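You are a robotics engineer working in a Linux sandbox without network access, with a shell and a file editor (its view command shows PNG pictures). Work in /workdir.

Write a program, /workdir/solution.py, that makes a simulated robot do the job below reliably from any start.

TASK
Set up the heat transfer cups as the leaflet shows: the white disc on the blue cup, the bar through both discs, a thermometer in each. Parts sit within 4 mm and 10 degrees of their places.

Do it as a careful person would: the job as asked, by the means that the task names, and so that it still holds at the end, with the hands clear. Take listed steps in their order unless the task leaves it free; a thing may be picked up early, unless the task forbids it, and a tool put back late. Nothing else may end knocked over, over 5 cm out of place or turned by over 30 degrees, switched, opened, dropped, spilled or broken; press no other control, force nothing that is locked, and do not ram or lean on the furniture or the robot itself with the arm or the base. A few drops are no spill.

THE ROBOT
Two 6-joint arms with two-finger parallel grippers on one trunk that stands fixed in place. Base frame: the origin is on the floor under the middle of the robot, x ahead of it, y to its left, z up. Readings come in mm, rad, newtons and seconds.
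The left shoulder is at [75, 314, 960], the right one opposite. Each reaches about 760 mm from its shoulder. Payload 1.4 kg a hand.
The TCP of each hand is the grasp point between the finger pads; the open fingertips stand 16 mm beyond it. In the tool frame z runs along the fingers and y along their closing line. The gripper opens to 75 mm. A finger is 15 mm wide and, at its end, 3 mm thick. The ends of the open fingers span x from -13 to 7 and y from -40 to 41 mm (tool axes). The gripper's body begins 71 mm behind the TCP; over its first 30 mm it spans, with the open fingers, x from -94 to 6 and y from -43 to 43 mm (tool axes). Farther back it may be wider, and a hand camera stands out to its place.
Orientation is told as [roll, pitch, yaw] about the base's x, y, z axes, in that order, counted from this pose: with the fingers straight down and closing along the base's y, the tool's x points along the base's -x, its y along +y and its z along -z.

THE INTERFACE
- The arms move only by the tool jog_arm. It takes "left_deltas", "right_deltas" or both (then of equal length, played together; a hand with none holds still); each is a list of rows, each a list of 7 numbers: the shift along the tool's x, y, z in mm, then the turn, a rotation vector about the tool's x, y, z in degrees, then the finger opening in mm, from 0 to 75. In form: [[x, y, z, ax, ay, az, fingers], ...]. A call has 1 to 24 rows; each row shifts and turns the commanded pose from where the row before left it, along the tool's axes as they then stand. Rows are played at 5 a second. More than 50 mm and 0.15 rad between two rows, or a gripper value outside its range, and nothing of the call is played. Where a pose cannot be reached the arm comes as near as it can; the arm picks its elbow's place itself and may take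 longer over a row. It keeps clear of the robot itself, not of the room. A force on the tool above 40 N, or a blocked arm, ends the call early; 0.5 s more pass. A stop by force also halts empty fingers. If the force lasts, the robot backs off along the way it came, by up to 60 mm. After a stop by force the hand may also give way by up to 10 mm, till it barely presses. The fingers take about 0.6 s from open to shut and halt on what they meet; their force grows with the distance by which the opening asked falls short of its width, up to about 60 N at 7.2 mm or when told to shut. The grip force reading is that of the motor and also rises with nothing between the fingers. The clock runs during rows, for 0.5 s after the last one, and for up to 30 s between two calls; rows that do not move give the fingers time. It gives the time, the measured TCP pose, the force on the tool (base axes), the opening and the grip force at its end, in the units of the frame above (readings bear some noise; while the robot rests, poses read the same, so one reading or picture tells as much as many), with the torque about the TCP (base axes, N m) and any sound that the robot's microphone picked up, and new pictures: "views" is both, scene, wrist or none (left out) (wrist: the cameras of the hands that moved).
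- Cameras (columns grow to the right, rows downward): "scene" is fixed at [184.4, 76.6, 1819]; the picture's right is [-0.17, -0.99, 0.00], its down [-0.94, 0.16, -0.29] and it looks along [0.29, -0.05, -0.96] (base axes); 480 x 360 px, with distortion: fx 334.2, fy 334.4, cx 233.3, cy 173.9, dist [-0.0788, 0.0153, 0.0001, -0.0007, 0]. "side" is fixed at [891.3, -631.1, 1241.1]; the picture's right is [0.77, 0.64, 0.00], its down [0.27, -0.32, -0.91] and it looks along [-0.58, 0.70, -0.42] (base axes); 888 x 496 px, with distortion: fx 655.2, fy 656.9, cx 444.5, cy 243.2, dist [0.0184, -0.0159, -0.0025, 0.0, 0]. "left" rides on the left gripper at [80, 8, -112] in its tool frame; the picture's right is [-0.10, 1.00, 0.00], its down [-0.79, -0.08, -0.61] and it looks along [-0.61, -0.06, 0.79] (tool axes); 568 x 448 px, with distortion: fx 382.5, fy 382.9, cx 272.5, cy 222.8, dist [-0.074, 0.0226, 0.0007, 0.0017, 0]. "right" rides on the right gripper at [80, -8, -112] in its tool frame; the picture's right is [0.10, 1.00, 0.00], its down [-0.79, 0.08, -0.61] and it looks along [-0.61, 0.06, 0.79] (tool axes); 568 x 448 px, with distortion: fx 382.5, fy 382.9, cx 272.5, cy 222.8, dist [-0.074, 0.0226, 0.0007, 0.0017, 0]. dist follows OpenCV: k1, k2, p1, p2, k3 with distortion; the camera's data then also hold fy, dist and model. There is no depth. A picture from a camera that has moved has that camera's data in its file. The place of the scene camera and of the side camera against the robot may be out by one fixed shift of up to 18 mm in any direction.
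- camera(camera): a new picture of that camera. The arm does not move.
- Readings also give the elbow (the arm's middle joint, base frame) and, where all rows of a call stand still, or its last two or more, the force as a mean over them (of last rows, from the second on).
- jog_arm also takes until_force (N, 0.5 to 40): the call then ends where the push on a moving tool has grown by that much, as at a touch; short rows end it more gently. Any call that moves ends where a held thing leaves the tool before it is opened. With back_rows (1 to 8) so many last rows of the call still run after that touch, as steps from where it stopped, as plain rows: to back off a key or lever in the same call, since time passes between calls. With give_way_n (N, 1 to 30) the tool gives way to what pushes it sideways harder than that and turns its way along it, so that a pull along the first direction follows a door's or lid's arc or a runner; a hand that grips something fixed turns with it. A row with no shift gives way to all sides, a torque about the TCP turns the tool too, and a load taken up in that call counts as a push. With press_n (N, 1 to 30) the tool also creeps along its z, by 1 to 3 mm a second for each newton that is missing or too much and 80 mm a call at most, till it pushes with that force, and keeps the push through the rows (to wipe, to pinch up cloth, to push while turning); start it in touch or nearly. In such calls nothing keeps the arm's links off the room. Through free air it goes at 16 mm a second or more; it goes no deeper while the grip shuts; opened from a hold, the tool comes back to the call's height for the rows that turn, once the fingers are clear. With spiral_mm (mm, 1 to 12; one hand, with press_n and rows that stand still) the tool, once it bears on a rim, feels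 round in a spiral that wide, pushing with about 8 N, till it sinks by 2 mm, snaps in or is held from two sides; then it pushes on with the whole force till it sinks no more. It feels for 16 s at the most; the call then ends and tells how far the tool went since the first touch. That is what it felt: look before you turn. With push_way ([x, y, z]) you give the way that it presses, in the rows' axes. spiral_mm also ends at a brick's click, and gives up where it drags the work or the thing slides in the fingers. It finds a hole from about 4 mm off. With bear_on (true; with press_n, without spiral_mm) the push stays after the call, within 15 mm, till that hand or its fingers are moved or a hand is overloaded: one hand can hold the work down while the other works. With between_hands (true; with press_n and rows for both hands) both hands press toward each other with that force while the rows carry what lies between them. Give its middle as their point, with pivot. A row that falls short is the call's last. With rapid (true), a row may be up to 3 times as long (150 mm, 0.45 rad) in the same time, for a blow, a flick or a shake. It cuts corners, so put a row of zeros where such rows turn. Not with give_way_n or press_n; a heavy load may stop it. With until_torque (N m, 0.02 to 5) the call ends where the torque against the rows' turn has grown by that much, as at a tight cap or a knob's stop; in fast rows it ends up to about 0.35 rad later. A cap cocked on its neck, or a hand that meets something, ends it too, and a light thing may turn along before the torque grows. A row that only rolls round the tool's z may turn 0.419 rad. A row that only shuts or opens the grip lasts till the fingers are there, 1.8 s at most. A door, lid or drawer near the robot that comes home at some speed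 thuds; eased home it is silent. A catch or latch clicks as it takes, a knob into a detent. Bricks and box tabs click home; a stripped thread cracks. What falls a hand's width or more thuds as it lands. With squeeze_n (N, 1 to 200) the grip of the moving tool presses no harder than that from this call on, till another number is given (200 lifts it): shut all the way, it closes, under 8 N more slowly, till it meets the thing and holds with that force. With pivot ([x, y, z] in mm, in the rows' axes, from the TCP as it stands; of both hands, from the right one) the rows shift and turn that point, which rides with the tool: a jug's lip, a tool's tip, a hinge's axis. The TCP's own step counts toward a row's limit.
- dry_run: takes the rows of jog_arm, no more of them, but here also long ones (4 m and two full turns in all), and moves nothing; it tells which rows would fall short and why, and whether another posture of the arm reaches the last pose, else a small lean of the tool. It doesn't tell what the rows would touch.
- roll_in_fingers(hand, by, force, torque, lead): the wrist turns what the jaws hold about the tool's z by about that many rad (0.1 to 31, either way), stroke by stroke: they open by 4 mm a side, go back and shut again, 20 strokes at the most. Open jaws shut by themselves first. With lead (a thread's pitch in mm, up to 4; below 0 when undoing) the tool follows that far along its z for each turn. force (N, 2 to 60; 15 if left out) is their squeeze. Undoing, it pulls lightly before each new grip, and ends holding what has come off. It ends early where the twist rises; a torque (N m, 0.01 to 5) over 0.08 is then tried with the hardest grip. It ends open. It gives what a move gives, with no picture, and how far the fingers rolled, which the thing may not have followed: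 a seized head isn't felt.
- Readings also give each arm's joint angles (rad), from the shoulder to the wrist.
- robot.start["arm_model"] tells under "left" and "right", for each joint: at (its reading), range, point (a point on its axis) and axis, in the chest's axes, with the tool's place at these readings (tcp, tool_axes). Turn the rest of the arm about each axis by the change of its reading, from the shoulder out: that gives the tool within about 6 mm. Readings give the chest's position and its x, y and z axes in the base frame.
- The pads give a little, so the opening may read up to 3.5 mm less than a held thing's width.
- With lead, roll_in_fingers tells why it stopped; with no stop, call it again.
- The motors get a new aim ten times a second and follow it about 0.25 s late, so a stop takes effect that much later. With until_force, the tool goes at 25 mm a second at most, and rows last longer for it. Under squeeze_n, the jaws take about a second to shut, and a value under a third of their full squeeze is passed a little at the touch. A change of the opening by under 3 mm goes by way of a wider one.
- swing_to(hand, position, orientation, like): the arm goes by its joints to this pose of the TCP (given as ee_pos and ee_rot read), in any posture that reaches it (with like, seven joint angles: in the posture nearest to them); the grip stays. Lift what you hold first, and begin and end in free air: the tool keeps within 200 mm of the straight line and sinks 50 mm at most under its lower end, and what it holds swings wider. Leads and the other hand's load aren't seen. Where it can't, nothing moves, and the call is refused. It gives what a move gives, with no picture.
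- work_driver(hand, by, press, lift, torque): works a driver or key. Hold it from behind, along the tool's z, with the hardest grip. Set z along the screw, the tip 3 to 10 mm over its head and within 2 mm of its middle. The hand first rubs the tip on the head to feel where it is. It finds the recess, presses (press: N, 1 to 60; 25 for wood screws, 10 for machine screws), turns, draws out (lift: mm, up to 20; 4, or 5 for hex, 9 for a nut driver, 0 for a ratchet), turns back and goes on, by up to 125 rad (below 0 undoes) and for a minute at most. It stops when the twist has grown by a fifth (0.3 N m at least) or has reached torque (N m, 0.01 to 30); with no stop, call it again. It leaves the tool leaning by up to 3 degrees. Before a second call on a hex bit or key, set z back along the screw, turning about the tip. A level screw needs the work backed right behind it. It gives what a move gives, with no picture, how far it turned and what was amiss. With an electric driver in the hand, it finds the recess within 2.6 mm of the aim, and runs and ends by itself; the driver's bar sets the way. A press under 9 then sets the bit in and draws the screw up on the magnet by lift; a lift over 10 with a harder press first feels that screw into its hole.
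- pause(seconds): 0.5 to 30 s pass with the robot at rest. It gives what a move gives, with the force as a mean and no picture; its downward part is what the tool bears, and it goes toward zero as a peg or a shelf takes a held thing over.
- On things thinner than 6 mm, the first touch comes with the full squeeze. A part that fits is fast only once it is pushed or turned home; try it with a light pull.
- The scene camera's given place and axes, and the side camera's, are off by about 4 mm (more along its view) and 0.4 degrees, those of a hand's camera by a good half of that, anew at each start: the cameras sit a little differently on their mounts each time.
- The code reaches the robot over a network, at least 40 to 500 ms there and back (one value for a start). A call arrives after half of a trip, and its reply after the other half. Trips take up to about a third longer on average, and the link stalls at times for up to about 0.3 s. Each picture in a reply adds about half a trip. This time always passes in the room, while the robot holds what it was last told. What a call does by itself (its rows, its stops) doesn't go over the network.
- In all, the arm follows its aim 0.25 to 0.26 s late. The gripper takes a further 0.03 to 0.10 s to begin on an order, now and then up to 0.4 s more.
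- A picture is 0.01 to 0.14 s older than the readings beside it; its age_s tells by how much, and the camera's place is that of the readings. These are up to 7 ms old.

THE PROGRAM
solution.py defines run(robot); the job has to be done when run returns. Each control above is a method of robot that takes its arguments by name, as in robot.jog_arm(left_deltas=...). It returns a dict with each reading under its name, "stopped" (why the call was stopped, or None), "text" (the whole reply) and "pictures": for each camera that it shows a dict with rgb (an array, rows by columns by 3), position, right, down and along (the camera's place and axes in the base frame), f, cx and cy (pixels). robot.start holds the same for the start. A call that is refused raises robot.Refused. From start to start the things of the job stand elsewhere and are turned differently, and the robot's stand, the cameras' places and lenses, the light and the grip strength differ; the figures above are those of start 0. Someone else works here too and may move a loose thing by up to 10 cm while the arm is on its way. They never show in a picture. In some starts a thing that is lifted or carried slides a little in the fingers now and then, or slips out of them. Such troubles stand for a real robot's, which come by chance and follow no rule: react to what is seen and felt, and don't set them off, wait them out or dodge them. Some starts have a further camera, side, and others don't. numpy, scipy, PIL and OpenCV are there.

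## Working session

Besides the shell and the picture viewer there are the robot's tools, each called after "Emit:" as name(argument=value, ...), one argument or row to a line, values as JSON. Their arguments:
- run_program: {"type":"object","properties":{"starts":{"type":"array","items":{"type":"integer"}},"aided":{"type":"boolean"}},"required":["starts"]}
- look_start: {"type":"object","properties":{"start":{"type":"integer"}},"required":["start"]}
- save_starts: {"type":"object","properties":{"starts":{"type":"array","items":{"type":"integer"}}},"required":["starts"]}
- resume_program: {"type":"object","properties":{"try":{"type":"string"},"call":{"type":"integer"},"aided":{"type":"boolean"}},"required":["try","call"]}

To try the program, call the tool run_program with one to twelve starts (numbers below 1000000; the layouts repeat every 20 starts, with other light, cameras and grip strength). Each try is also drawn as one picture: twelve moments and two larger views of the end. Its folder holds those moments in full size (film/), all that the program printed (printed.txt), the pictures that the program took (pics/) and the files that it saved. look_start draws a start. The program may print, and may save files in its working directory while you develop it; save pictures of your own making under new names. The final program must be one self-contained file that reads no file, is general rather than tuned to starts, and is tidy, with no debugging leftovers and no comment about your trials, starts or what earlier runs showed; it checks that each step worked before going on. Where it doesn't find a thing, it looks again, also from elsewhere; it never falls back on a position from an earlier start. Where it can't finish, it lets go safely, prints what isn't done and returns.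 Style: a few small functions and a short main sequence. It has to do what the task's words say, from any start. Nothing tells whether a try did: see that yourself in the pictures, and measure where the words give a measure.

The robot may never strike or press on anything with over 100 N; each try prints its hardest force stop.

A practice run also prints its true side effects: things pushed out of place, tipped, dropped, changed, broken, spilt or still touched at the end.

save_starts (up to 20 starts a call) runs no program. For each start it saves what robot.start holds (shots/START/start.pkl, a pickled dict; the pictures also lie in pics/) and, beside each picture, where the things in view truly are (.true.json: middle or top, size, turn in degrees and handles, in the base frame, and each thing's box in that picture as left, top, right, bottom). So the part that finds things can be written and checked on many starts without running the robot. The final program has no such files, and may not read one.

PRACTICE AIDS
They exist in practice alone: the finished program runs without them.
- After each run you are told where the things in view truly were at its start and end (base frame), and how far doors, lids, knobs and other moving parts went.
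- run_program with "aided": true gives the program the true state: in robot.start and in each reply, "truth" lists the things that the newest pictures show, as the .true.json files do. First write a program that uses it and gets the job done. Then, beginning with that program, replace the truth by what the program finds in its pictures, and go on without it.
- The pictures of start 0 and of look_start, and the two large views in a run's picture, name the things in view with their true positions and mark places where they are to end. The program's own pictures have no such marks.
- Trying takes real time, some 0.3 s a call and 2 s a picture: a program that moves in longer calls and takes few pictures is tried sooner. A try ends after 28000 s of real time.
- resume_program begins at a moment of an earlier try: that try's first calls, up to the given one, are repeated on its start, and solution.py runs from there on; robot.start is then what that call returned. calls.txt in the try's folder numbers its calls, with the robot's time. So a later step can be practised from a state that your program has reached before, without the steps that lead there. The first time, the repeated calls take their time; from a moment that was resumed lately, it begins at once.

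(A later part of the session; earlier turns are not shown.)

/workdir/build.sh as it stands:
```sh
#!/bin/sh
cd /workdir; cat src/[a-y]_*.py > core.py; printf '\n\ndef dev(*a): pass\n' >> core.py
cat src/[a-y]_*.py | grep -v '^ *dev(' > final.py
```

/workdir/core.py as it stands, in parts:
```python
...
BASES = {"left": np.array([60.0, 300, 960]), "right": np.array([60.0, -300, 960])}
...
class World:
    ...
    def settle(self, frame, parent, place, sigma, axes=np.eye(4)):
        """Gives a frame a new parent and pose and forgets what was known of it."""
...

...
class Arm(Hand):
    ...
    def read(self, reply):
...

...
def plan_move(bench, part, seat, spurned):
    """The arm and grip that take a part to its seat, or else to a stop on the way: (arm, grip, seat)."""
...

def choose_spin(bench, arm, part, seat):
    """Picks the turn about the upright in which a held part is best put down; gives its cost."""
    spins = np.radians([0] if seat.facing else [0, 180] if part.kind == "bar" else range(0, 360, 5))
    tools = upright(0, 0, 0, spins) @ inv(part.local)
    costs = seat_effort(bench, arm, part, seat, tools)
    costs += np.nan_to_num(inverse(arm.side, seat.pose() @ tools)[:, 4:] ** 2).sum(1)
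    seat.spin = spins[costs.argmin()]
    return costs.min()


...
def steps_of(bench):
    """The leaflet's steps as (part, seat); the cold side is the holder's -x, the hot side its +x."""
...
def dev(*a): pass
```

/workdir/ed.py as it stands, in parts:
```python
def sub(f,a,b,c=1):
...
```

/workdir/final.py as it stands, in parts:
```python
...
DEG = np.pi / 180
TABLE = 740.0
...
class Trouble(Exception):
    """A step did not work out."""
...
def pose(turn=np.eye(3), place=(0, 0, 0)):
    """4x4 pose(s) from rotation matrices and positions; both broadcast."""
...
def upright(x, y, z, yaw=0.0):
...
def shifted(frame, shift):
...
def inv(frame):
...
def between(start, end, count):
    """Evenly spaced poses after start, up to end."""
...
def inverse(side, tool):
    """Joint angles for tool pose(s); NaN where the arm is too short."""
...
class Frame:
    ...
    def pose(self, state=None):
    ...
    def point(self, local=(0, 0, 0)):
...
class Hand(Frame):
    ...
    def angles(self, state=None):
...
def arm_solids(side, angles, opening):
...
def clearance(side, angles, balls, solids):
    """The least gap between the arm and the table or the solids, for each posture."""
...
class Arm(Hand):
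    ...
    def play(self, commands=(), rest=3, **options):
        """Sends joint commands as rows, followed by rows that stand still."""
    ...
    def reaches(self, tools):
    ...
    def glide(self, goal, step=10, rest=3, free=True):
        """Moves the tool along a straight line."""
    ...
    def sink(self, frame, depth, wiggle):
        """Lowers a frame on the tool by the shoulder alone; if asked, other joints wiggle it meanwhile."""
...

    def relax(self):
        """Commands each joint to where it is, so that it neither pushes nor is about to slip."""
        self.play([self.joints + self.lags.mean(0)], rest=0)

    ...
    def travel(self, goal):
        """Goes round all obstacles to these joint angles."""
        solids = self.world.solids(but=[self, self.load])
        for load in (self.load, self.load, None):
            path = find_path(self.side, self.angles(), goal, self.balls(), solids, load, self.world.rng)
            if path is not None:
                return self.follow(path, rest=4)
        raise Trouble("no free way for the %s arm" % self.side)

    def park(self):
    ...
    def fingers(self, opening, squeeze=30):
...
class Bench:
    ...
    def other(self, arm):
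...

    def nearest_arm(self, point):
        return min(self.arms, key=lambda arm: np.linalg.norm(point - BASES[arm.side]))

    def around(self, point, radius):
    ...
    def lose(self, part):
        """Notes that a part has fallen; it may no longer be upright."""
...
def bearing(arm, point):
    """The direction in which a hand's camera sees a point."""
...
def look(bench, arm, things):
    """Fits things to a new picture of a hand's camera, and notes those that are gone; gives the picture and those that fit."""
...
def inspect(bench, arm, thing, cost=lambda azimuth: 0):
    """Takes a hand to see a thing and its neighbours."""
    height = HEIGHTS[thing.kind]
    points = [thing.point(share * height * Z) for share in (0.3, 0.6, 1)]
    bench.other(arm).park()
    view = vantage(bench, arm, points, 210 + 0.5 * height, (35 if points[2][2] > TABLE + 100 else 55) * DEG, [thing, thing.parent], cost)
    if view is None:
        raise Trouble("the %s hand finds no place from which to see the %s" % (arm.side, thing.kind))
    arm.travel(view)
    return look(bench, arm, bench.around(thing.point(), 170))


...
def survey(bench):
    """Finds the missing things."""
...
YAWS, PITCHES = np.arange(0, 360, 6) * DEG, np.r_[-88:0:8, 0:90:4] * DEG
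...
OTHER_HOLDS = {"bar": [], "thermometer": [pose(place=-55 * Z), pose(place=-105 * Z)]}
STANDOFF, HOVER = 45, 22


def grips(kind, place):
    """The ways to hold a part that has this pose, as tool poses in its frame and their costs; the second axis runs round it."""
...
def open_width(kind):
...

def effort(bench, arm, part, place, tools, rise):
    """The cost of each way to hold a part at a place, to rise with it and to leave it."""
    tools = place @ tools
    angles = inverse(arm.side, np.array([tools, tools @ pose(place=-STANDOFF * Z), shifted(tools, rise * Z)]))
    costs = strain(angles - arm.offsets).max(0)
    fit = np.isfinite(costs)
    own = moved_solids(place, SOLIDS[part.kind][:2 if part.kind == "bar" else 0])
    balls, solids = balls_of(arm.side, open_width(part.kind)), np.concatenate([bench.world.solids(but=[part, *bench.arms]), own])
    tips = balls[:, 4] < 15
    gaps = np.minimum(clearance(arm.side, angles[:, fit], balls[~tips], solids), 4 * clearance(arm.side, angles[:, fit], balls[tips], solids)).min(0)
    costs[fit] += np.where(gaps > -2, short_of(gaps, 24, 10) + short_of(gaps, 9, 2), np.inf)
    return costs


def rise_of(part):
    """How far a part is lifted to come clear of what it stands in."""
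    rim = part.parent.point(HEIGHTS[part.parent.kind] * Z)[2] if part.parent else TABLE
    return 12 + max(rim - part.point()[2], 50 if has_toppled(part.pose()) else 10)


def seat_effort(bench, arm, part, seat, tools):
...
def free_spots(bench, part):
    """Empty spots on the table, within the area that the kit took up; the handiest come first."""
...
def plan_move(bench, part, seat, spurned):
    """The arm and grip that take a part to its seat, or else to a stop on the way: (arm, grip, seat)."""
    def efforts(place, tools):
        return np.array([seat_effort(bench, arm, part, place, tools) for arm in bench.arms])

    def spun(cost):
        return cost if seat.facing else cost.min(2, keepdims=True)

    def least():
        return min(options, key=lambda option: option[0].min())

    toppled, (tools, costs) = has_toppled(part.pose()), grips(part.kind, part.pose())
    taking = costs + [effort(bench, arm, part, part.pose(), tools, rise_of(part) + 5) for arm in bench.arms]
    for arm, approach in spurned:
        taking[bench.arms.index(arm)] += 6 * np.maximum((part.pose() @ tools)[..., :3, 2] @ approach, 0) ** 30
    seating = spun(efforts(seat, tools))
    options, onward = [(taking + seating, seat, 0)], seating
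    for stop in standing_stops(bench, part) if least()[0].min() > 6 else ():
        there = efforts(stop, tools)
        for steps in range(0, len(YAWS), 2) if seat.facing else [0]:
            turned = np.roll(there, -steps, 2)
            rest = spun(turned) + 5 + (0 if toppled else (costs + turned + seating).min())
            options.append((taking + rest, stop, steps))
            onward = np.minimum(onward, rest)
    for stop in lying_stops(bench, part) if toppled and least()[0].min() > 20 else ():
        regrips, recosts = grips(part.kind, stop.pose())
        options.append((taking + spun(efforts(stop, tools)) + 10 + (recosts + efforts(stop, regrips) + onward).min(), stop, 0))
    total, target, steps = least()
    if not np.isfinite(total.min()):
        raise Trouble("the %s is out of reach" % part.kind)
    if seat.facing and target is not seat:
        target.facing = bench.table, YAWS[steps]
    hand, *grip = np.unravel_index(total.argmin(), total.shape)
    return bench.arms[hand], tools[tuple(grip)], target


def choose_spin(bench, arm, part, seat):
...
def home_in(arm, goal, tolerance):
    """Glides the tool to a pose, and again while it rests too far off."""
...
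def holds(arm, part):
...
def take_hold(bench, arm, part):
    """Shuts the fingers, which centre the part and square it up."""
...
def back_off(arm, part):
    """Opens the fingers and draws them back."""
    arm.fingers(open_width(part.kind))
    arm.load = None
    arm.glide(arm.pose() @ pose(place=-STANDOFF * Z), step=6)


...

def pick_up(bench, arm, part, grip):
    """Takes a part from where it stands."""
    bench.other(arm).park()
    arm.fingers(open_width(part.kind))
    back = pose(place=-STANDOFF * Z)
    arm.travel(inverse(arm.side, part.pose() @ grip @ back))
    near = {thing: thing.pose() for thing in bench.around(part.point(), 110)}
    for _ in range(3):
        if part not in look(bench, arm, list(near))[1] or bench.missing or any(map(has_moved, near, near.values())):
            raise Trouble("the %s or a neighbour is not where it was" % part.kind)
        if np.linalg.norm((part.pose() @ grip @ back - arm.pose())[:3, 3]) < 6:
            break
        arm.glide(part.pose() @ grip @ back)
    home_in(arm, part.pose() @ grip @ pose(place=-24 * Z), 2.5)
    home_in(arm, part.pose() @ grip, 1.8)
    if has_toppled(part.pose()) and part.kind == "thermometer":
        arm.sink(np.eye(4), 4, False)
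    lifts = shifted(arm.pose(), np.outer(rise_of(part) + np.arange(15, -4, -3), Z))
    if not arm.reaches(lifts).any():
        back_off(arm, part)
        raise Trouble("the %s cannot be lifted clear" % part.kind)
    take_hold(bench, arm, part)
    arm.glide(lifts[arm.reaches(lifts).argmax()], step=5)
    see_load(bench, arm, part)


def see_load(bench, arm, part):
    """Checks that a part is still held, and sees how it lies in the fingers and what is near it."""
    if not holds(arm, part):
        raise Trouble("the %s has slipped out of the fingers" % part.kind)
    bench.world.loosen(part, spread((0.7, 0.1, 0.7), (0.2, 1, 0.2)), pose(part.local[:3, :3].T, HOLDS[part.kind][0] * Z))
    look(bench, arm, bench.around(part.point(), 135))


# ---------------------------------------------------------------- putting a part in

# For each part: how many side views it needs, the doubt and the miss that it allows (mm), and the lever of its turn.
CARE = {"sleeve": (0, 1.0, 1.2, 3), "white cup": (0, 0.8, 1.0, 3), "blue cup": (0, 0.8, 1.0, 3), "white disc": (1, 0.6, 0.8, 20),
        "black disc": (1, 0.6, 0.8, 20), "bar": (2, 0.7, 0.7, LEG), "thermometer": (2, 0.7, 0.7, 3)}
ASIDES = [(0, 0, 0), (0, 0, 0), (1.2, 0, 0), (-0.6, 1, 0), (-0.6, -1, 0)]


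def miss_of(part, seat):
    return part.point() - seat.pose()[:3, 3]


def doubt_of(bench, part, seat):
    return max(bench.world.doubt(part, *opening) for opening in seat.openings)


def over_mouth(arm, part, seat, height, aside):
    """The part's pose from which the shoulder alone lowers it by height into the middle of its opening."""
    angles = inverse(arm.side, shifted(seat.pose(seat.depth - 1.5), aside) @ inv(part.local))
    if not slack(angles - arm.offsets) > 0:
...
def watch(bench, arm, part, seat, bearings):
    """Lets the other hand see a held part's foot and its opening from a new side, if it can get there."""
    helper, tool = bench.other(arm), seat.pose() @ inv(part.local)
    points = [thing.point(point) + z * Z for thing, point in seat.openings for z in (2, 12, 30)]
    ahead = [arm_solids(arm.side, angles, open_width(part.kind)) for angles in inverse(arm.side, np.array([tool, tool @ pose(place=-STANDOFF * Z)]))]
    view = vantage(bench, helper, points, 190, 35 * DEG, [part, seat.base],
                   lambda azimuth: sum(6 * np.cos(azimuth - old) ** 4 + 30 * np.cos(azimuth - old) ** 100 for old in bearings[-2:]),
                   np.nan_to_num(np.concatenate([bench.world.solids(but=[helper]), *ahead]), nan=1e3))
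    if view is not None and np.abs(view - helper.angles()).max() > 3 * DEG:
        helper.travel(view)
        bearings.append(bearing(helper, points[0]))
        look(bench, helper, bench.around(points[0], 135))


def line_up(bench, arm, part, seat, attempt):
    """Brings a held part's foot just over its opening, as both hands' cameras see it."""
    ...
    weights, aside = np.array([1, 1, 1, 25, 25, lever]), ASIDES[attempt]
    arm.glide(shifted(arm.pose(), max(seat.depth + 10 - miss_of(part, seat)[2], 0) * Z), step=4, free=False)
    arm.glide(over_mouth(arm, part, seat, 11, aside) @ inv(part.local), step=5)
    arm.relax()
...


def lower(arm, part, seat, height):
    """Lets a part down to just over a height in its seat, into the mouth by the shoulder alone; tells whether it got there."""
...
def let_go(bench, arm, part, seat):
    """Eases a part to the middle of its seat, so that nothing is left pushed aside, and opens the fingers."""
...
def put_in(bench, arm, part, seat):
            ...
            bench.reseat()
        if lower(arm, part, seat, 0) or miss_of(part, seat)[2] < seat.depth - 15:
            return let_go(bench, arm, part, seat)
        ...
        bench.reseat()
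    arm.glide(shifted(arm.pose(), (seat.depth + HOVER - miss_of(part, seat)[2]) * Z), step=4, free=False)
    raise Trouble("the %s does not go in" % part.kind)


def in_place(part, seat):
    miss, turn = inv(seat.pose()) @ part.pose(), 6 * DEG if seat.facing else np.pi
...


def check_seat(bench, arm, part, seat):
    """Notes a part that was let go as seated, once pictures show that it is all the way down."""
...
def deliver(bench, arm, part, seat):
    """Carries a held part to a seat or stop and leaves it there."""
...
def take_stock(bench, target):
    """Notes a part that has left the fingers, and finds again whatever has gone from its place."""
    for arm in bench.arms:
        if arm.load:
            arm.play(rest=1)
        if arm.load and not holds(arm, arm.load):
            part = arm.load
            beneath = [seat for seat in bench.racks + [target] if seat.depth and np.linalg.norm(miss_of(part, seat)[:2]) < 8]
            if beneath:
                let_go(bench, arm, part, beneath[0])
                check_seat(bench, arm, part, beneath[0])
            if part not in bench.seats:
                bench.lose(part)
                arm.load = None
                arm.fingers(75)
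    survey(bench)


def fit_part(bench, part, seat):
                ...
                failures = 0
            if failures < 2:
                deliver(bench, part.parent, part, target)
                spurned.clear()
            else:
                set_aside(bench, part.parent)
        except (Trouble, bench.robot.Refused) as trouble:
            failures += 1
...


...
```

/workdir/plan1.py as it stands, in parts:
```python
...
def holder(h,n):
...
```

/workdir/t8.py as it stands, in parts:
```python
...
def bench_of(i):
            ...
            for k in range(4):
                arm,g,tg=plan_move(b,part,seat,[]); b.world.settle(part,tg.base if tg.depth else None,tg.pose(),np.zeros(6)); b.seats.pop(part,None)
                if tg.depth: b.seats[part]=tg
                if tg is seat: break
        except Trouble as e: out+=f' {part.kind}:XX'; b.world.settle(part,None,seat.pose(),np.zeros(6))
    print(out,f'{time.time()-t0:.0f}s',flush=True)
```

```bash
cd /workdir && mkdir -p bak/src8 && cp src/*.py bak/src8/ && cp final.py bak/final_run020.py && cat ed.py && cat > /tmp/e1.py <<'EOF'
from ed import sub
# (a) safe failure path
sub('h','''    def relax(self):''','''    def rise(self, height):
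        """Lifts the tool straight up or, at the end of its reach, by the shoulder alone."""
        goal = shifted(self.pose(), height * Z)
        if self.reaches(between(self.pose(), goal, 4)).all():
            self.glide(goal, step=4, free=False)
        else:
            self.sink(np.eye(4), -height, False)

    def relax(self):''')
sub('h','''        """Goes round all obstacles to these joint angles."""
        solids = self.world.solids(but=[self, self.load])
''','''        """Goes round all obstacles to these joint angles; a load is first lifted off what it touches."""
        solids, balls = self.world.solids(but=[self, self.load]), self.balls()
        if self.load and clearance(self.side, self.angles(), balls[balls[:, 4] == 0], solids) < 7:
            self.rise(26)
''')
sub('h','goal, self.balls(), solids, load, self.world.rng)','goal, balls, solids, load, self.world.rng)')
sub('k','''    arm.glide(shifted(arm.pose(), max(seat.depth + 10 - miss_of(part, seat)[2], 0) * Z), step=4, free=False)
''','''    arm.rise(max(seat.depth + 10 - miss_of(part, seat)[2], 0))
''')
sub('k','''    arm.glide(shifted(arm.pose(), (seat.depth + HOVER - miss_of(part, seat)[2]) * Z), step=4, free=False)
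''','')
sub('k','''    arm.fingers(open_width(part.kind))
    arm.load = None
''','''    arm.load = None
    arm.fingers(open_width(part.kind))
''')
sub('k','''def in_place(part, seat):''','''def in_place(part, seat):''')
sub('k','''        if lower(arm, part, seat, 0) or miss_of(part, seat)[2] < seat.depth - 15:''','''        if lower(arm, part, seat, 0) or well_in(part, seat):''')
sub('k','''def doubt_of(''','''def well_in(part, seat):
    return miss_of(part, seat)[2] < seat.depth - 15


def doubt_of(''')
sub('k','''    """Notes a part that has left the fingers, and finds again whatever has gone from its place."""
    for arm in bench.arms:
        if arm.load:
            arm.play(rest=1)
        if arm.load and not holds(arm, arm.load):
            part = arm.load
            beneath = [seat for seat in bench.racks + [target] if seat.depth and np.linalg.norm(miss_of(part, seat)[:2]) < 8]
            if beneath:
                let_go(bench, arm, part, beneath[0])
                check_seat(bench, arm, part, beneath[0])
            if part not in bench.seats:
                bench.lose(part)
                arm.load = None
                arm.fingers(75)
    survey(bench)
''','''    """Notes a part that has left the fingers, frees one that sticks in a seat, and finds again whatever has gone from its place."""
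    for arm in [arm for arm in bench.arms if arm.load]:
        arm.play(rest=1)
        part, slipped = arm.load, not holds(arm, arm.load)
        for seat in bench.racks + [target]:
            if seat and seat.depth and np.linalg.norm(miss_of(part, seat)[:2]) < 8 and (slipped or well_in(part, seat)):
                let_go(bench, arm, part, seat)
                check_seat(bench, arm, part, seat)
                break
        if slipped and part not in bench.seats:
            bench.lose(part)
            arm.load = None
            arm.fingers(75)
    survey(bench)
''')
# (b) hand-over
sub('i','''    def nearest_arm(self, point):''','''    def make_way(self, arm, thing):
        """Parks the other arm, unless it holds out this thing."""
        if thing.parent is not self.other(arm):
            self.other(arm).park()

    def nearest_arm(self, point):''')
sub('i','''    points = [thing.point(share * height * Z) for share in (0.3, 0.6, 1)]
    bench.other(arm).park()
''','''    points = [thing.point(share * height * Z) for share in (0.3, 0.6, 1)]
    bench.make_way(arm, thing)
''')
sub('j','''STANDOFF, HOVER = 45, 22
''','''STANDOFF, HOVER = 45, 22
# A thermometer that goes from hand to hand is first taken this much lower down; the cost of that for each pitch.
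LOW_GRIP, PASSING = pose(place=-62 * Z), 3 + ((PITCHES[:, None] - 1.25) / 0.15) ** 2
''')
sub('j','''def effort(bench, arm, part, place, tools, rise):
    """The cost of each way to hold a part at a place, to rise with it and to leave it."""''','''def effort(bench, arm, part, place, tools, rise, obstacles=()):
    """The cost of each way to hold a part at a place, to rise with it and to leave it."""''')
sub('j','''np.concatenate([bench.world.solids(but=[part, *bench.arms]), own])''','''np.concatenate([bench.world.solids(but=[part, *bench.arms]), own, *obstacles])''')
sub('j','''def rise_of(part):''','''def leaving_room(arm, part, tool):
    """The solids of an arm that lets go of a part with this tool pose and draws back."""
    postures = inverse(arm.side, np.array([tool, tool @ pose(place=-STANDOFF * Z)]))
    return [arm_solids(arm.side, angles, open_width(part.kind)) for angles in postures if np.isfinite(angles).all()]


def rise_of(part):''')
sub('k','''    helper, tool = bench.other(arm), seat.pose() @ inv(part.local)
''','''    helper, ahead = bench.other(arm), leaving_room(arm, part, seat.pose() @ inv(part.local))
''')
sub('k','''    ahead = [arm_solids(arm.side, angles, open_width(part.kind)) for angles in inverse(arm.side, np.array([tool, tool @ pose(place=-STANDOFF * Z)]))]
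''','')
sub('k','''np.nan_to_num(np.concatenate([bench.world.solids(but=[helper]), *ahead]), nan=1e3))''','''np.concatenate([bench.world.solids(but=[helper]), *ahead]))''')
sub('j','''    """The arm and grip that take a part to its seat, or else to a stop on the way: (arm, grip, seat)."""
    def efforts(place, tools):''','''    """The arm and grip that take a part to its seat, to a stop on the way or (None) to the other hand: (arm, grip, seat)."""
    def takings(tools):
        total = np.array([effort(bench, arm, part, part.pose(), tools, rise_of(part) + 5) for arm in bench.arms])
        for arm, approach in spurned:
            total[bench.arms.index(arm)] += 6 * np.maximum((part.pose() @ tools)[..., :3, 2] @ approach, 0) ** 30
        return total

    def efforts(place, tools):''')
sub('j','''    taking = costs + [effort(bench, arm, part, part.pose(), tools, rise_of(part) + 5) for arm in bench.arms]
    for arm, approach in spurned:
        taking[bench.arms.index(arm)] += 6 * np.maximum((part.pose() @ tools)[..., :3, 2] @ approach, 0) ** 30
    seating = spun(efforts(seat, tools))
    options, onward = [(taking + seating, seat, 0)], seating
''','''    taking, seating = costs + takings(tools), spun(efforts(seat, tools))
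    options, onward = [(taking + seating, seat, 0)], seating
    if part.kind == "thermometer" and not toppled:
        options.append((PASSING + takings(LOW_GRIP @ tools) + (costs + seating).min((1, 2), keepdims=True)[::-1], None, 0))
''')
sub('j','''    hand, *grip = np.unravel_index(total.argmin(), total.shape)
    dev("plan", part, bench.arms[hand], tools[tuple(grip)], total.min(), target is seat)
    return bench.arms[hand], tools[tuple(grip)], target
''','''    hand, *way = np.unravel_index(total.argmin(), total.shape)
    dev("plan", part, bench.arms[hand], tools[tuple(way)], total.min(), target is seat or target and False)
    return bench.arms[hand], (tools if target else LOW_GRIP @ tools)[tuple(way)], target


def second_grip(bench, giver, part, seat, place):
    """The cost and the grip with which the other hand best takes over a part that is held out at a place."""
    taker, (tools, costs) = bench.other(giver), grips(part.kind, place)
    costs += effort(bench, taker, part, place, tools, 0, leaving_room(giver, part, place @ inv(part.local)))
    costs += seat_effort(bench, taker, part, seat, tools).min(1, keepdims=True)
    return costs.min(), tools[np.unravel_index(costs.argmin(), costs.shape)]


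def choose_offer(bench, giver, part, seat):
    """The pose over an empty spot in which a held part is best held out to the other hand."""
    places = np.array([upright(*spot, TABLE + 40, yaw) for spot in free_spots(bench, part) for yaw in YAWS[::4]]).reshape(-1, 4, 4)
    costs = effort(bench, giver, part, np.eye(4), places @ inv(part.local), 0)
    totals = {i: costs[i] + second_grip(bench, giver, part, seat, places[i])[0] for i in costs.argsort()[:20] if costs[i] < 20}
    if min(totals.values(), default=np.inf) > 20:
        raise Trouble("the hands find no place to meet")
    dev("offer", min(totals.values()))
    return places[min(totals, key=totals.get)]
''')
sub('k','''def pick_up(bench, arm, part, grip):
    """Takes a part from where it stands."""
    bench.other(arm).park()
''','''def reach_for(bench, arm, part, grip):
    """Brings the open fingers round a part, after a last look at it."""
    bench.make_way(arm, part)
''')
sub('k','''    home_in(arm, part.pose() @ grip, 1.8)
''','''    home_in(arm, part.pose() @ grip, 1.8)


def pick_up(bench, arm, part, grip):
    """Takes a part from where it stands."""
    reach_for(bench, arm, part, grip)
''')
sub('k','''    look(bench, arm, bench.around(part.point(), 135))


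# ----''','''    look(bench, arm, bench.around(part.point(), 135))


def hand_over(bench, giver, part, seat):
    """Passes a part to the other hand, which has the better way to its seat."""
    taker = bench.other(giver)
    taker.park()
    giver.travel(inverse(giver.side, choose_offer(bench, giver, part, seat) @ inv(part.local)))
    giver.relax()
    see_load(bench, giver, part)
    facing = bearing(giver, part.point())
    seen = part in inspect(bench, taker, part, lambda azimuth: 6 * np.cos(azimuth - facing) ** 4)[1]
    cost, grip = second_grip(bench, giver, part, seat, part.pose())
    dev("second", seen, cost, np.arccos(-grip[2, 2]) / DEG, part.point())
    if not seen or cost > 30:
        raise Trouble("the %s cannot be passed on" % part.kind)
    reach_for(bench, taker, part, grip)
    take_hold(bench, taker, part)
    back_off(giver, part)


# ----''')
sub('k','''            if failures < 2:
                deliver(bench, part.parent, part, target)
''','''            if failures < 2:
                if not target:
                    hand_over(bench, part.parent, part, seat)
                    target = seat
                deliver(bench, part.parent, part, target)
''')
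EOF
PYTHONPATH=. python /tmp/e1.py && ./build.sh && python lint.py
```

```text
def sub(f,a,b,c=1):
    f=f if '/' in f or f.endswith('.py') else __import__('glob').glob(f'/workdir/src/{f}_*.py')[0]
    s=open(f).read(); assert a in s,(f,a); open(f,'w').write(s.replace(a,b,c))
long seek 28
long plan_move 38
long fit_part 27
unused local edges {'eye'}
long guesses 28
2012 lines; >120: 73 >130: 26 max 150 False
```

```bash
cd /workdir && export OMP_NUM_THREADS=1 OPENBLAS_NUM_THREADS=1 && python - <<'EOF'
s=open('t8.py').read()
s=s.replace("arm,g,tg=plan_move(b,part,seat,[]); b.world","""arm,g,tg=plan_move(b,part,seat,[])
                if tg is None:
                    part.parent,part.local=arm,inv(g); t1=time.time(); pl=choose_offer(b,arm,part,seat); c,g2=second_grip(b,arm,part,seat,pl)
                    T1,T2=pl@g,pl@g2; az=lambda T:np.degrees(np.arctan2(T[1,2],T[0,2]))
                    out+=f' [H {pl[:2,3].round()} az {az(T1):.0f} / {az(T2):.0f} p{np.degrees(np.arccos(-g2[2,2])):.0f} c{c:.1f} {time.time()-t1:.1f}s]'; tg=seat
                b.world""")
open('t8.py','w').write(s)
EOF
python t8.py $(seq 0 19) 2>&1 | cut -c1-260 | grep -E "H|Err|line"; sed -i 's/pose(place=-62 \* Z), 3 + /pose(place=-62 * Z), -3 + /' core.py; python t8.py $(seq 0 19) 2>&1 | sed 's/.*bab/bab/'; ./build.sh
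```

```text
0 sle:l20/0 sle:l16/0 blc:r40/1 whc:l20/0 whi:r16/5R whi:l24/0 bli:l16/0 bab:r52/3 tht:r68/3 tht:r80/5R [H [384.  -0.] az 84 / -96 p36 c2.1 1.3s] 3s
bab:r52/3 tht:r72/-2R thermometer:XX tht:r80/-1R [H [390.  58.] az 84 / -96 p40 c2.2 1.4s] 4s
bab:l55/4 tht:r72/-2R thermometer:XX tht:r72/-3R thermometer:XX 4s
bab:l37/3 tht:r72/-2R thermometer:XX tht:r72/-3R thermometer:XX 4s
bab:r20/1 tht:r68/-2R thermometer:XX tht:r72/-3R thermometer:XX 3s
bab:r20/1 tht:r72/-3R thermometer:XX tht:r72/-3R thermometer:XX 3s
bab:r34/1 tht:r68/-2R thermometer:XX tht:r72/-3R thermometer:XX 3s
bab:l36/2 tht:l72/-3R thermometer:XX tht:r72/-3R thermometer:XX 3s
bab:r20/0 tht:r72/-1R thermometer:XX tht:r72/-3R thermometer:XX 4s
bab:l34/2 tht:r72/-3R thermometer:XX tht:r72/-3R thermometer:XX 5s
bab:r36/2 tht:r72/-2R thermometer:XX tht:r72/-3R thermometer:XX 2s
bab:r40/2 tht:r72/-1R thermometer:XX tht:r72/-3R thermometer:XX 4s
bab:r29/1 tht:r72/-3R thermometer:XX tht:r72/-3R thermometer:XX 3s
bab:r25/1 tht:r72/-3R thermometer:XX tht:r72/-3R thermometer:XX 4s
bab:l38/2 tht:r72/-3R thermometer:XX tht:r72/-2R thermometer:XX 4s
bab:l25/2 tht:r72/-3R thermometer:XX tht:r72/-3R thermometer:XX 4s
bab:l33/1 tht:r72/-3R thermometer:XX tht:r72/-2R thermometer:XX 5s
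bab:r14/1 tht:r72/-3R thermometer:XX tht:r72/-3R thermometer:XX 4s
bab:l27/1 tht:r72/-3R thermometer:XX tht:r72/-3R thermometer:XX 3s
bab:r20/1 tht:r72/-3R thermometer:XX tht:r72/-3R thermometer:XX 3s
bab:r24/0 tht:r72/-2R thermometer:XX tht:r72/-3R thermometer:XX 3s
```

```bash
cd /workdir && export OMP_NUM_THREADS=1 OPENBLAS_NUM_THREADS=1 && cat > t26.py <<'EOF'
from t8 import *
b=bench_of(8); steps=steps_of(b)
for part,seat in steps[:7]:
    b.world.settle(part,seat.base,seat.pose(),np.zeros(6)); b.seats[part]=seat
part,seat=steps[7]; giver=b.arms[1]; taker=b.arms[0]
print(b.holder.point(),free_spots(b,part)[:3])
for pitch in (72,80,88):
  tools,costs=grips('thermometer',part.pose()); g=(LOW_GRIP@tools)[list(np.round(PITCHES/DEG)).index(pitch),0]
  part.parent,part.local=giver,inv(g)
  for spot in [(380,0),(450,-60),(380,-100)]:
    o=f'{pitch} {spot}'
    for yaw in range(-15,121,15):
        pl=upright(*spot,TABLE+40,yaw*DEG); c1=effort(b,giver,part,np.eye(4),(pl@g)[None],0)[0]; c2,g2=second_grip(b,giver,part,seat,pl); T=pl@g2
        o+=f' | {yaw}: {c1:.0f}+{c2:.0f} az{np.degrees(np.arctan2(T[1,2],T[0,2])):.0f} p{np.degrees(np.arccos(-g2[2,2])):.0f}'
    print(o)
EOF
python t26.py
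```

```text
[485. 343. 740.] [array([352.96,  28.24]), array([365.74,  68.3 ]), array([337.  ,  90.02])]
72 (380, 0) | -15: 6+inf az165 p88 | 0: 18+inf az180 p88 | 15: 3+inf az-165 p88 | 30: 3+inf az-150 p88 | 45: 4+inf az-135 p88 | 60: 3+inf az-120 p88 | 75: 1+inf az-105 p88 | 90: 0+inf az-90 p88 | 105: 0+inf az-75 p88 | 120: inf+inf az-60 p88
72 (450, -60) | -15: 0+inf az165 p88 | 0: 0+inf az180 p88 | 15: 2+inf az-165 p88 | 30: 3+inf az-150 p88 | 45: 2+inf az-135 p88 | 60: 1+inf az-120 p88 | 75: 0+inf az-105 p88 | 90: 0+inf az-90 p88 | 105: inf+inf az-75 p88 | 120: inf+inf az-60 p88
72 (380, -100) | -15: 6+inf az165 p88 | 0: 21+inf az180 p88 | 15: 10+inf az-165 p88 | 30: 11+inf az-150 p88 | 45: 10+inf az-135 p88 | 60: 5+inf az-120 p88 | 75: 1+inf az-105 p88 | 90: 0+inf az-90 p88 | 105: inf+inf az-75 p88 | 120: inf+inf az-60 p88
80 (380, 0) | -15: 2+inf az165 p88 | 0: 2+inf az180 p88 | 15: 3+inf az-165 p88 | 30: 6+inf az-150 p88 | 45: 7+42 az-99 p76 | 60: 5+25 az-108 p80 | 75: 2+7 az-105 p72 | 90: 0+6 az-90 p76 | 105: 2+6 az-75 p76 | 120: inf+8 az-60 p72
80 (450, -60) | -15: 0+inf az165 p88 | 0: 1+inf az180 p88 | 15: 3+inf az-165 p88 | 30: 5+inf az-150 p88 | 45: 4+41 az-99 p76 | 60: 2+23 az-108 p84 | 75: 0+7 az-105 p76 | 90: 1+6 az-90 p80 | 105: inf+6 az-75 p80 | 120: inf+0 az-48 p32
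80 (380, -100) | -15: 3+inf az165 p88 | 0: 8+inf az180 p88 | 15: 17+inf az-165 p88 | 30: inf+42 az-114 p76 | 45: 21+41 az-99 p76 | 60: 9+10 az-114 p80 | 75: 3+6 az-105 p76 | 90: 2+6 az-90 p80 | 105: inf+6 az-75 p80 | 120: inf+6 az-60 p76
88 (380, 0) | -15: inf+4 az-45 p24 | 0: 2+4 az-30 p24 | 15: 14+3 az-105 p36 | 30: inf+2 az-90 p32 | 45: inf+2 az-75 p32 | 60: inf+2 az-108 p48 | 75: 8+1 az-99 p36 | 90: 1+0 az-90 p32 | 105: inf+0 az-75 p28 | 120: inf+0 az-60 p28
88 (450, -60) | -15: 1+6 az-39 p28 | 0: 4+6 az-24 p28 | 15: inf+6 az-81 p32 | 30: inf+3 az-96 p48 | 45: inf+2 az-75 p36 | 60: 7+2 az-60 p32 | 75: 1+1 az-93 p44 | 90: 11+1 az-84 p40 | 105: inf+0 az-75 p36 | 120: inf+0 az-48 p32
88 (380, -100) | -15: 5+5 az-45 p24 | 0: inf+5 az-96 p32 | 15: inf+3 az-111 p48 | 30: inf+2 az-90 p36 | 45: inf+2 az-75 p32 | 60: inf+1 az-108 p48 | 75: 6+1 az-99 p40 | 90: inf+0 az-84 p32 | 105: inf+0 az-75 p32 | 120: inf+0 az-60 p28
```

```bash
cd /workdir && export OMP_NUM_THREADS=1 OPENBLAS_NUM_THREADS=1 && cat > t26.py <<'EOF'
from t8 import *
for lay in (8,0):
 b=bench_of(lay); steps=steps_of(b)
 for part,seat in steps[:7]:
    b.world.settle(part,seat.base,seat.pose(),np.zeros(6)); b.seats[part]=seat
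 part,seat=steps[7]; giver=b.arms[1]; taker=b.arms[0]; home=part.pose(); keep=part.parent,part.local
 print(b.holder.point(),home[:3,3])
 for drop in (62,80,95,110):
  for pitch in (60,68,76,84):
    part.parent,part.local=keep
    tools,costs=grips('thermometer',part.pose()); gs=(pose(place=-drop*Z)@tools)[list(np.round(PITCHES/DEG)).index(pitch)]; g=gs[0]
    o=f'{drop} {pitch} take {effort(b,giver,part,home,gs,54).min():.1f}'
    part.parent,part.local=giver,inv(g)
    for spot in [(380,0)]:
      for yaw in range(0,106,15):
        pl=upright(*spot,TABLE+50,yaw*DEG); c1=effort(b,giver,part,np.eye(4),(pl@g)[None],0)[0]; c2,g2=second_grip(b,giver,part,seat,pl); T=pl@g2
        o+=f' | {yaw}: {c1:.0f}+{c2:.0f} az{np.degrees(np.arctan2(T[1,2],T[0,2])):.0f} p{np.degrees(np.arccos(-g2[2,2])):.0f}'
    print(o)
EOF
python t26.py
```

```text
[485. 343. 740.] [ 551.74 -295.32  748.  ]
62 60 take 0.0 | 0: 0+inf az180 p88 | 15: 0+inf az-165 p88 | 30: 0+inf az-150 p88 | 45: 1+inf az-135 p88 | 60: 0+inf az-120 p88 | 75: 0+inf az-105 p88 | 90: 0+inf az-90 p88 | 105: 0+inf az-75 p88
62 68 take 0.0 | 0: 0+inf az180 p88 | 15: 1+inf az-165 p88 | 30: 2+inf az-150 p88 | 45: 2+inf az-135 p88 | 60: 2+inf az-120 p88 | 75: 0+inf az-105 p88 | 90: 0+inf az-90 p88 | 105: 0+inf az-75 p88
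62 76 take 0.0 | 0: 11+inf az180 p88 | 15: 3+inf az-165 p88 | 30: 4+inf az-150 p88 | 45: 5+inf az-135 p88 | 60: 4+inf az-120 p88 | 75: 1+9 az-105 p80 | 90: 0+7 az-90 p80 | 105: 1+8 az-75 p80
62 84 take 0.0 | 0: 3+7 az-30 p24 | 15: 4+3 az-105 p36 | 30: 7+2 az-90 p36 | 45: 9+2 az-75 p32 | 60: 6+2 az-108 p48 | 75: 3+1 az-99 p36 | 90: 1+0 az-90 p32 | 105: 8+0 az-75 p28
80 60 take 0.0 | 0: 0+inf az180 p88 | 15: 0+inf az-165 p88 | 30: 1+inf az-150 p88 | 45: 1+inf az-135 p88 | 60: 0+inf az-120 p88 | 75: 0+inf az-105 p88 | 90: 0+inf az-90 p88 | 105: 0+inf az-75 p88
80 68 take 0.0 | 0: 22+inf az180 p88 | 15: 3+inf az-165 p88 | 30: 2+inf az-150 p88 | 45: 3+inf az-135 p88 | 60: 2+inf az-120 p88 | 75: 0+29 az-105 p84 | 90: 0+21 az-90 p88 | 105: 0+22 az-75 p88
80 76 take 0.0 | 0: 11+32 az-114 p32 | 15: 4+6 az-111 p48 | 30: 5+4 az-102 p56 | 45: 6+3 az-99 p32 | 60: 4+2 az-84 p32 | 75: 2+1 az-99 p36 | 90: 0+0 az-90 p32 | 105: 1+0 az-75 p28
80 84 take 0.3 | 0: 3+1 az-36 p28 | 15: 5+1 az-93 p36 | 30: 11+0 az-90 p32 | 45: 16+0 az-81 p28 | 60: 9+0 az-78 p28 | 75: 3+0 az-75 p28 | 90: 1+0 az-78 p28 | 105: 8+0 az-75 p28
95 60 take 0.0 | 0: 2+inf az180 p88 | 15: 2+inf az-165 p88 | 30: 1+inf az-150 p88 | 45: 1+inf az-135 p88 | 60: 1+inf az-120 p88 | 75: 0+inf az-105 p88 | 90: 0+inf az-90 p88 | 105: 0+inf az-75 p88
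95 68 take 0.0 | 0: 22+inf az180 p88 | 15: 3+inf az-165 p88 | 30: 3+inf az-150 p88 | 45: 3+34 az-99 p72 | 60: 2+13 az-108 p80 | 75: 1+5 az-105 p68 | 90: 0+5 az-90 p72 | 105: 0+5 az-75 p72
95 76 take 0.0 | 0: 11+2 az-42 p28 | 15: 4+2 az-21 p28 | 30: 5+2 az-84 p28 | 45: 7+1 az-99 p44 | 60: 5+1 az-96 p36 | 75: 2+0 az-87 p32 | 90: 0+0 az-78 p28 | 105: 1+0 az-75 p28
95 84 take 12.7 | 0: 3+1 az-36 p28 | 15: 5+1 az-15 p28 | 30: inf+0 az-90 p32 | 45: inf+0 az-81 p28 | 60: inf+0 az-78 p28 | 75: 4+0 az-75 p28 | 90: 1+0 az-78 p28 | 105: 8+0 az-75 p28
110 60 take 0.0 | 0: 23+inf az180 p88 | 15: 2+inf az-165 p88 | 30: 1+inf az-150 p88 | 45: 2+inf az-135 p88 | 60: 1+inf az-120 p88 | 75: 0+inf az-105 p88 | 90: 0+inf az-90 p88 | 105: 0+inf az-75 p88
110 68 take 0.0 | 0: 22+18 az-54 p32 | 15: 3+18 az-39 p32 | 30: 3+9 az-102 p76 | 45: 4+4 az-99 p36 | 60: 3+4 az-108 p68 | 75: 1+1 az-105 p44 | 90: 0+0 az-90 p32 | 105: 0+0 az-75 p28
110 76 take 2.8 | 0: 12+0 az-48 p28 | 15: 4+0 az-75 p28 | 30: 6+0 az-78 p28 | 45: 7+0 az-75 p28 | 60: 5+0 az-78 p28 | 75: 2+0 az-75 p28 | 90: 0+0 az-78 p28 | 105: 1+0 az-75 p28
110 84 take inf | 0: 3+0 az-78 p28 | 15: 11+0 az-75 p28 | 30: inf+0 az-78 p28 | 45: inf+0 az-75 p28 | 60: inf+0 az-78 p28 | 75: 5+0 az-75 p28 | 90: 1+0 az-78 p28 | 105: 8+0 az-75 p28
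[501. 102. 740.] [ 736.51 -135.01  748.  ]
62 60 take 0.5 | 0: 0+inf az180 p88 | 15: 0+inf az-165 p88 | 30: 0+inf az-150 p88 | 45: 1+inf az-135 p88 | 60: 0+inf az-120 p88 | 75: 0+inf az-105 p88 | 90: 0+inf az-90 p88 | 105: 0+inf az-75 p88
62 68 take 0.0 | 0: 0+inf az180 p88 | 15: 1+inf az-165 p88 | 30: 2+inf az-150 p88 | 45: 2+inf az-135 p88 | 60: 2+inf az-120 p88 | 75: 0+inf az-105 p88 | 90: 0+inf az-90 p88 | 105: 0+inf az-75 p88
62 76 take 0.0 | 0: 11+inf az180 p88 | 15: 3+inf az-165 p88 | 30: 4+inf az-150 p88 | 45: 5+inf az-135 p88 | 60: 4+inf az-120 p88 | 75: 1+9 az-105 p80 | 90: 0+7 az-90 p80 | 105: 1+8 az-75 p80
62 84 take 0.0 | 0: 3+19 az-102 p48 | 15: 4+4 az-105 p44 | 30: 7+3 az-96 p48 | 45: 9+3 az-81 p48 | 60: 6+2 az-108 p48 | 75: 3+1 az-99 p44 | 90: 1+1 az-96 p44 | 105: 8+1 az-81 p44
80 60 take 0.3 | 0: 0+inf az180 p88 | 15: 0+inf az-165 p88 | 30: 1+inf az-150 p88 | 45: 1+inf az-135 p88 | 60: 0+inf az-120 p88 | 75: 0+inf az-105 p88 | 90: 0+inf az-90 p88 | 105: 0+inf az-75 p88
80 68 take 0.0 | 0: 22+inf az180 p88 | 15: 3+inf az-165 p88 | 30: 2+inf az-150 p88 | 45: 3+inf az-135 p88 | 60: 2+inf az-120 p88 | 75: 0+29 az-105 p84 | 90: 0+20 az-90 p88 | 105: 0+21 az-75 p88
80 76 take 0.0 | 0: 11+41 az-114 p40 | 15: 4+6 az-111 p48 | 30: 5+4 az-102 p56 | 45: 6+4 az-87 p56 | 60: 4+2 az-108 p52 | 75: 2+1 az-99 p44 | 90: 0+1 az-90 p44 | 105: 1+1 az-75 p44
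80 84 take 0.3 | 0: 3+2 az-102 p44 | 15: 5+1 az-99 p44 | 30: 11+1 az-96 p44 | 45: 16+1 az-99 p44 | 60: 9+1 az-96 p44 | 75: 3+1 az-99 p44 | 90: 1+1 az-96 p44 | 105: 8+1 az-99 p44
95 60 take 0.2 | 0: 2+inf az180 p88 | 15: 2+inf az-165 p88 | 30: 1+inf az-150 p88 | 45: 1+inf az-135 p88 | 60: 1+inf az-120 p88 | 75: 0+inf az-105 p88 | 90: 0+inf az-90 p88 | 105: 0+inf az-75 p88
95 68 take 0.0 | 0: 22+inf az180 p88 | 15: 3+inf az-165 p88 | 30: 3+inf az-150 p88 | 45: 3+34 az-99 p72 | 60: 2+13 az-108 p80 | 75: 1+5 az-105 p68 | 90: 0+5 az-90 p72 | 105: 0+5 az-75 p72
95 76 take 0.0 | 0: 11+5 az-102 p40 | 15: 4+4 az-99 p40 | 30: 5+2 az-108 p52 | 45: 7+1 az-99 p44 | 60: 5+1 az-96 p44 | 75: 2+1 az-99 p44 | 90: 0+1 az-96 p44 | 105: 1+1 az-99 p44
95 84 take 12.6 | 0: 3+2 az-102 p44 | 15: 5+1 az-99 p44 | 30: inf+1 az-96 p44 | 45: inf+1 az-99 p44 | 60: inf+1 az-96 p44 | 75: 4+1 az-99 p44 | 90: 1+1 az-96 p44 | 105: 8+1 az-99 p44
110 60 take 0.1 | 0: 23+inf az180 p88 | 15: 2+inf az-165 p88 | 30: 1+inf az-150 p88 | 45: 2+inf az-135 p88 | 60: 1+inf az-120 p88 | 75: 0+inf az-105 p88 | 90: 0+inf az-90 p88 | 105: 0+inf az-75 p88
110 68 take 0.0 | 0: 22+29 az-60 p40 | 15: 3+32 az-111 p56 | 30: 3+9 az-102 p76 | 45: 4+8 az-87 p76 | 60: 3+4 az-108 p68 | 75: 1+1 az-105 p44 | 90: 0+1 az-90 p44 | 105: 0+1 az-75 p44
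110 76 take 2.8 | 0: 12+1 az-102 p44 | 15: 4+1 az-99 p44 | 30: 6+1 az-96 p44 | 45: 7+1 az-99 p44 | 60: 5+1 az-96 p44 | 75: 2+1 az-99 p44 | 90: 0+1 az-96 p44 | 105: 1+1 az-99 p44
110 84 take inf | 0: 3+1 az-96 p44 | 15: 11+1 az-99 p44 | 30: inf+1 az-96 p44 | 45: inf+1 az-99 p44 | 60: inf+1 az-96 p44 | 75: 5+1 az-99 p44 | 90: 1+1 az-96 p44 | 105: 8+1 az-99 p44
```

```bash
cd /workdir && export OMP_NUM_THREADS=1 OPENBLAS_NUM_THREADS=1 && cat > /tmp/e2.py <<'EOF'
from ed import sub
sub('j','pose(place=-62 * Z), 3 + ((PITCHES[:, None] - 1.25) / 0.15) ** 2','pose(place=-92 * Z), 3 + ((PITCHES[:, None] / DEG - 76) / 2) ** 2')
s=open('/workdir/src/j_plan.py').read()
a=s.index('    places = np.array([upright(*spot, TABLE + 40'); b=s.index('def choose_spin')
s=s[:a]+'''    yaw = -np.sign(BASES[giver.side][1]) * np.pi / 2 - np.arctan2(part.local[2, 1], part.local[2, 0])
    places = [upright(*spot, TABLE + 50, yaw) for spot in free_spots(bench, part)]
    costs = [effort(bench, giver, part, place, inv(part.local)[None], 0)[0] + second_grip(bench, giver, part, seat, place)[0]
             for place in places]
    if min(costs, default=np.inf) > 20:
        raise Trouble("the hands find no place to meet")
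    dev("offer", costs)
    return places[np.argmin(costs)]


'''+s[b:]
open('/workdir/src/j_plan.py','w').write(s)
EOF
PYTHONPATH=. python /tmp/e2.py && ./build.sh;  python t8.py $(seq 0 19) 2>&1 | cut -c1-260 | grep -E "H|XX|Err|line"; sed -i 's/pose(place=-92 \* Z), 3 + /pose(place=-92 * Z), -3 + /' core.py; python t8.py $(seq 0 19) 2>&1 | sed 's/.*bab/bab/'; ./build.sh
```

```text
8 sle:l16/0 sle:l8/1 whc:l16/0 blc:r20/5R blc:l16/0 bli:l16/0 whi:r20/5R whi:l16/0 bab:l34/2 tht:r76/3R [H [398.  33.] az 90 / -78 p28 c0.3 0.8s] tht:r76/3R [H [385.  50.] az 90 / -78 p28 c0.2 0.7s] 4s
bab:r52/3 tht:r76/-2R [H [373.  27.] az 90 / -96 p44 c1.0 0.7s] tht:r76/2R [H [390.  58.] az 90 / -78 p28 c0.2 0.7s] 4s
bab:l55/4 tht:r76/-2R [H [393.  38.] az 90 / -90 p44 c1.0 0.6s] tht:r76/-3R [H [338. 113.] az 90 / -78 p28 c0.2 0.7s] 3s
bab:l37/3 tht:r76/-1R [H [345. 169.] az 90 / -78 p48 c1.3 0.7s] tht:r76/-3R [H [350. 217.] az 90 / -66 p36 c0.5 0.8s] 3s
bab:r20/1 tht:l76/-1R [H [429. 127.] az -90 / 66 p40 c0.7 0.5s] tht:r76/-2R [H [579.  63.] az 90 / -60 p44 c1.1 0.7s] 2s
bab:r20/1 tht:r76/-3R [H [437. -71.] az 90 / -72 p36 c0.5 0.6s] tht:r76/-3R [H [569.  45.] az 90 / -60 p44 c1.0 0.5s] 2s
bab:r34/1 tht:r76/-2R [H [604.  40.] az 90 / -48 p48 c1.6 0.5s] tht:l76/-3R [H [ 523. -179.] az -90 / 66 p40 c0.7 0.4s] 2s
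bab:l36/2 tht:l76/-3R [H [481. 117.] az -90 / 60 p44 c1.1 0.5s] tht:l76/-3R [H [541.  39.] az -90 / 60 p44 c1.2 0.5s] 2s
bab:r20/0 tht:r76/-1R [H [590.  21.] az 90 / -60 p52 c1.6 0.5s] tht:r76/-3R [H [589.  59.] az 90 / -60 p48 c1.3 0.8s] 4s
bab:l34/2 tht:r76/-3R [H [398.  33.] az 90 / -78 p28 c0.3 0.8s] tht:r76/-3R [H [385.  50.] az 90 / -78 p28 c0.2 0.8s] 5s
bab:r36/2 tht:r76/-2R thermometer:XX tht:r76/-3R [H [592.  95.] az 90 / -60 p48 c1.3 0.6s] 2s
bab:r40/2 tht:r76/-1R [H [383. -82.] az 90 / -102 p48 c1.5 0.6s] tht:r76/-3R [H [362. -59.] az 90 / -90 p32 c0.3 0.6s] 3s
bab:r29/1 tht:r76/-3R [H [ 353. -117.] az 90 / -78 p32 c0.3 0.6s] tht:r76/-3R [H [ 355. -113.] az 90 / -78 p32 c0.4 0.6s] 2s
bab:r25/1 tht:r76/-3R [H [507.  72.] az 90 / -72 p36 c0.5 0.8s] tht:r76/-3R [H [507. 103.] az 90 / -66 p36 c0.5 0.9s] 3s
bab:l38/2 tht:r76/-2R [H [411. 123.] az 90 / -78 p36 c0.5 0.8s] tht:r76/-2R [H [392.  78.] az 90 / -90 p44 c1.0 0.6s] 3s
bab:l25/2 tht:r76/-3R [H [394. -15.] az 90 / -78 p28 c0.2 0.7s] tht:r76/-3R [H [394.  -8.] az 90 / -78 p28 c0.2 0.7s] 2s
bab:l33/1 tht:r76/-3R [H [356.  89.] az 90 / -78 p28 c0.2 0.7s] tht:r76/-2R [H [309. 162.] az 90 / -78 p40 c0.9 0.7s] 2s
bab:r14/1 tht:r76/-3R [H [484. 138.] az 90 / -72 p36 c0.5 0.6s] tht:r76/-3R [H [469. 127.] az 90 / -72 p32 c0.4 0.7s] 3s
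bab:l27/1 tht:r76/-3R [H [504. 223.] az 90 / -66 p40 c0.8 0.6s] tht:r76/-3R thermometer:XX 2s
bab:r20/1 tht:r76/-3R [H [508.  49.] az 90 / -66 p36 c0.5 0.8s] tht:r76/-3R [H [524. 111.] az 90 / -66 p36 c0.5 0.7s] 3s
bab:r24/0 tht:r76/-2R [H [536. 162.] az 90 / -66 p40 c0.7 0.8s] tht:r76/-3R [H [534. -92.] az 90 / -48 p48 c1.7 0.6s] 2s
```

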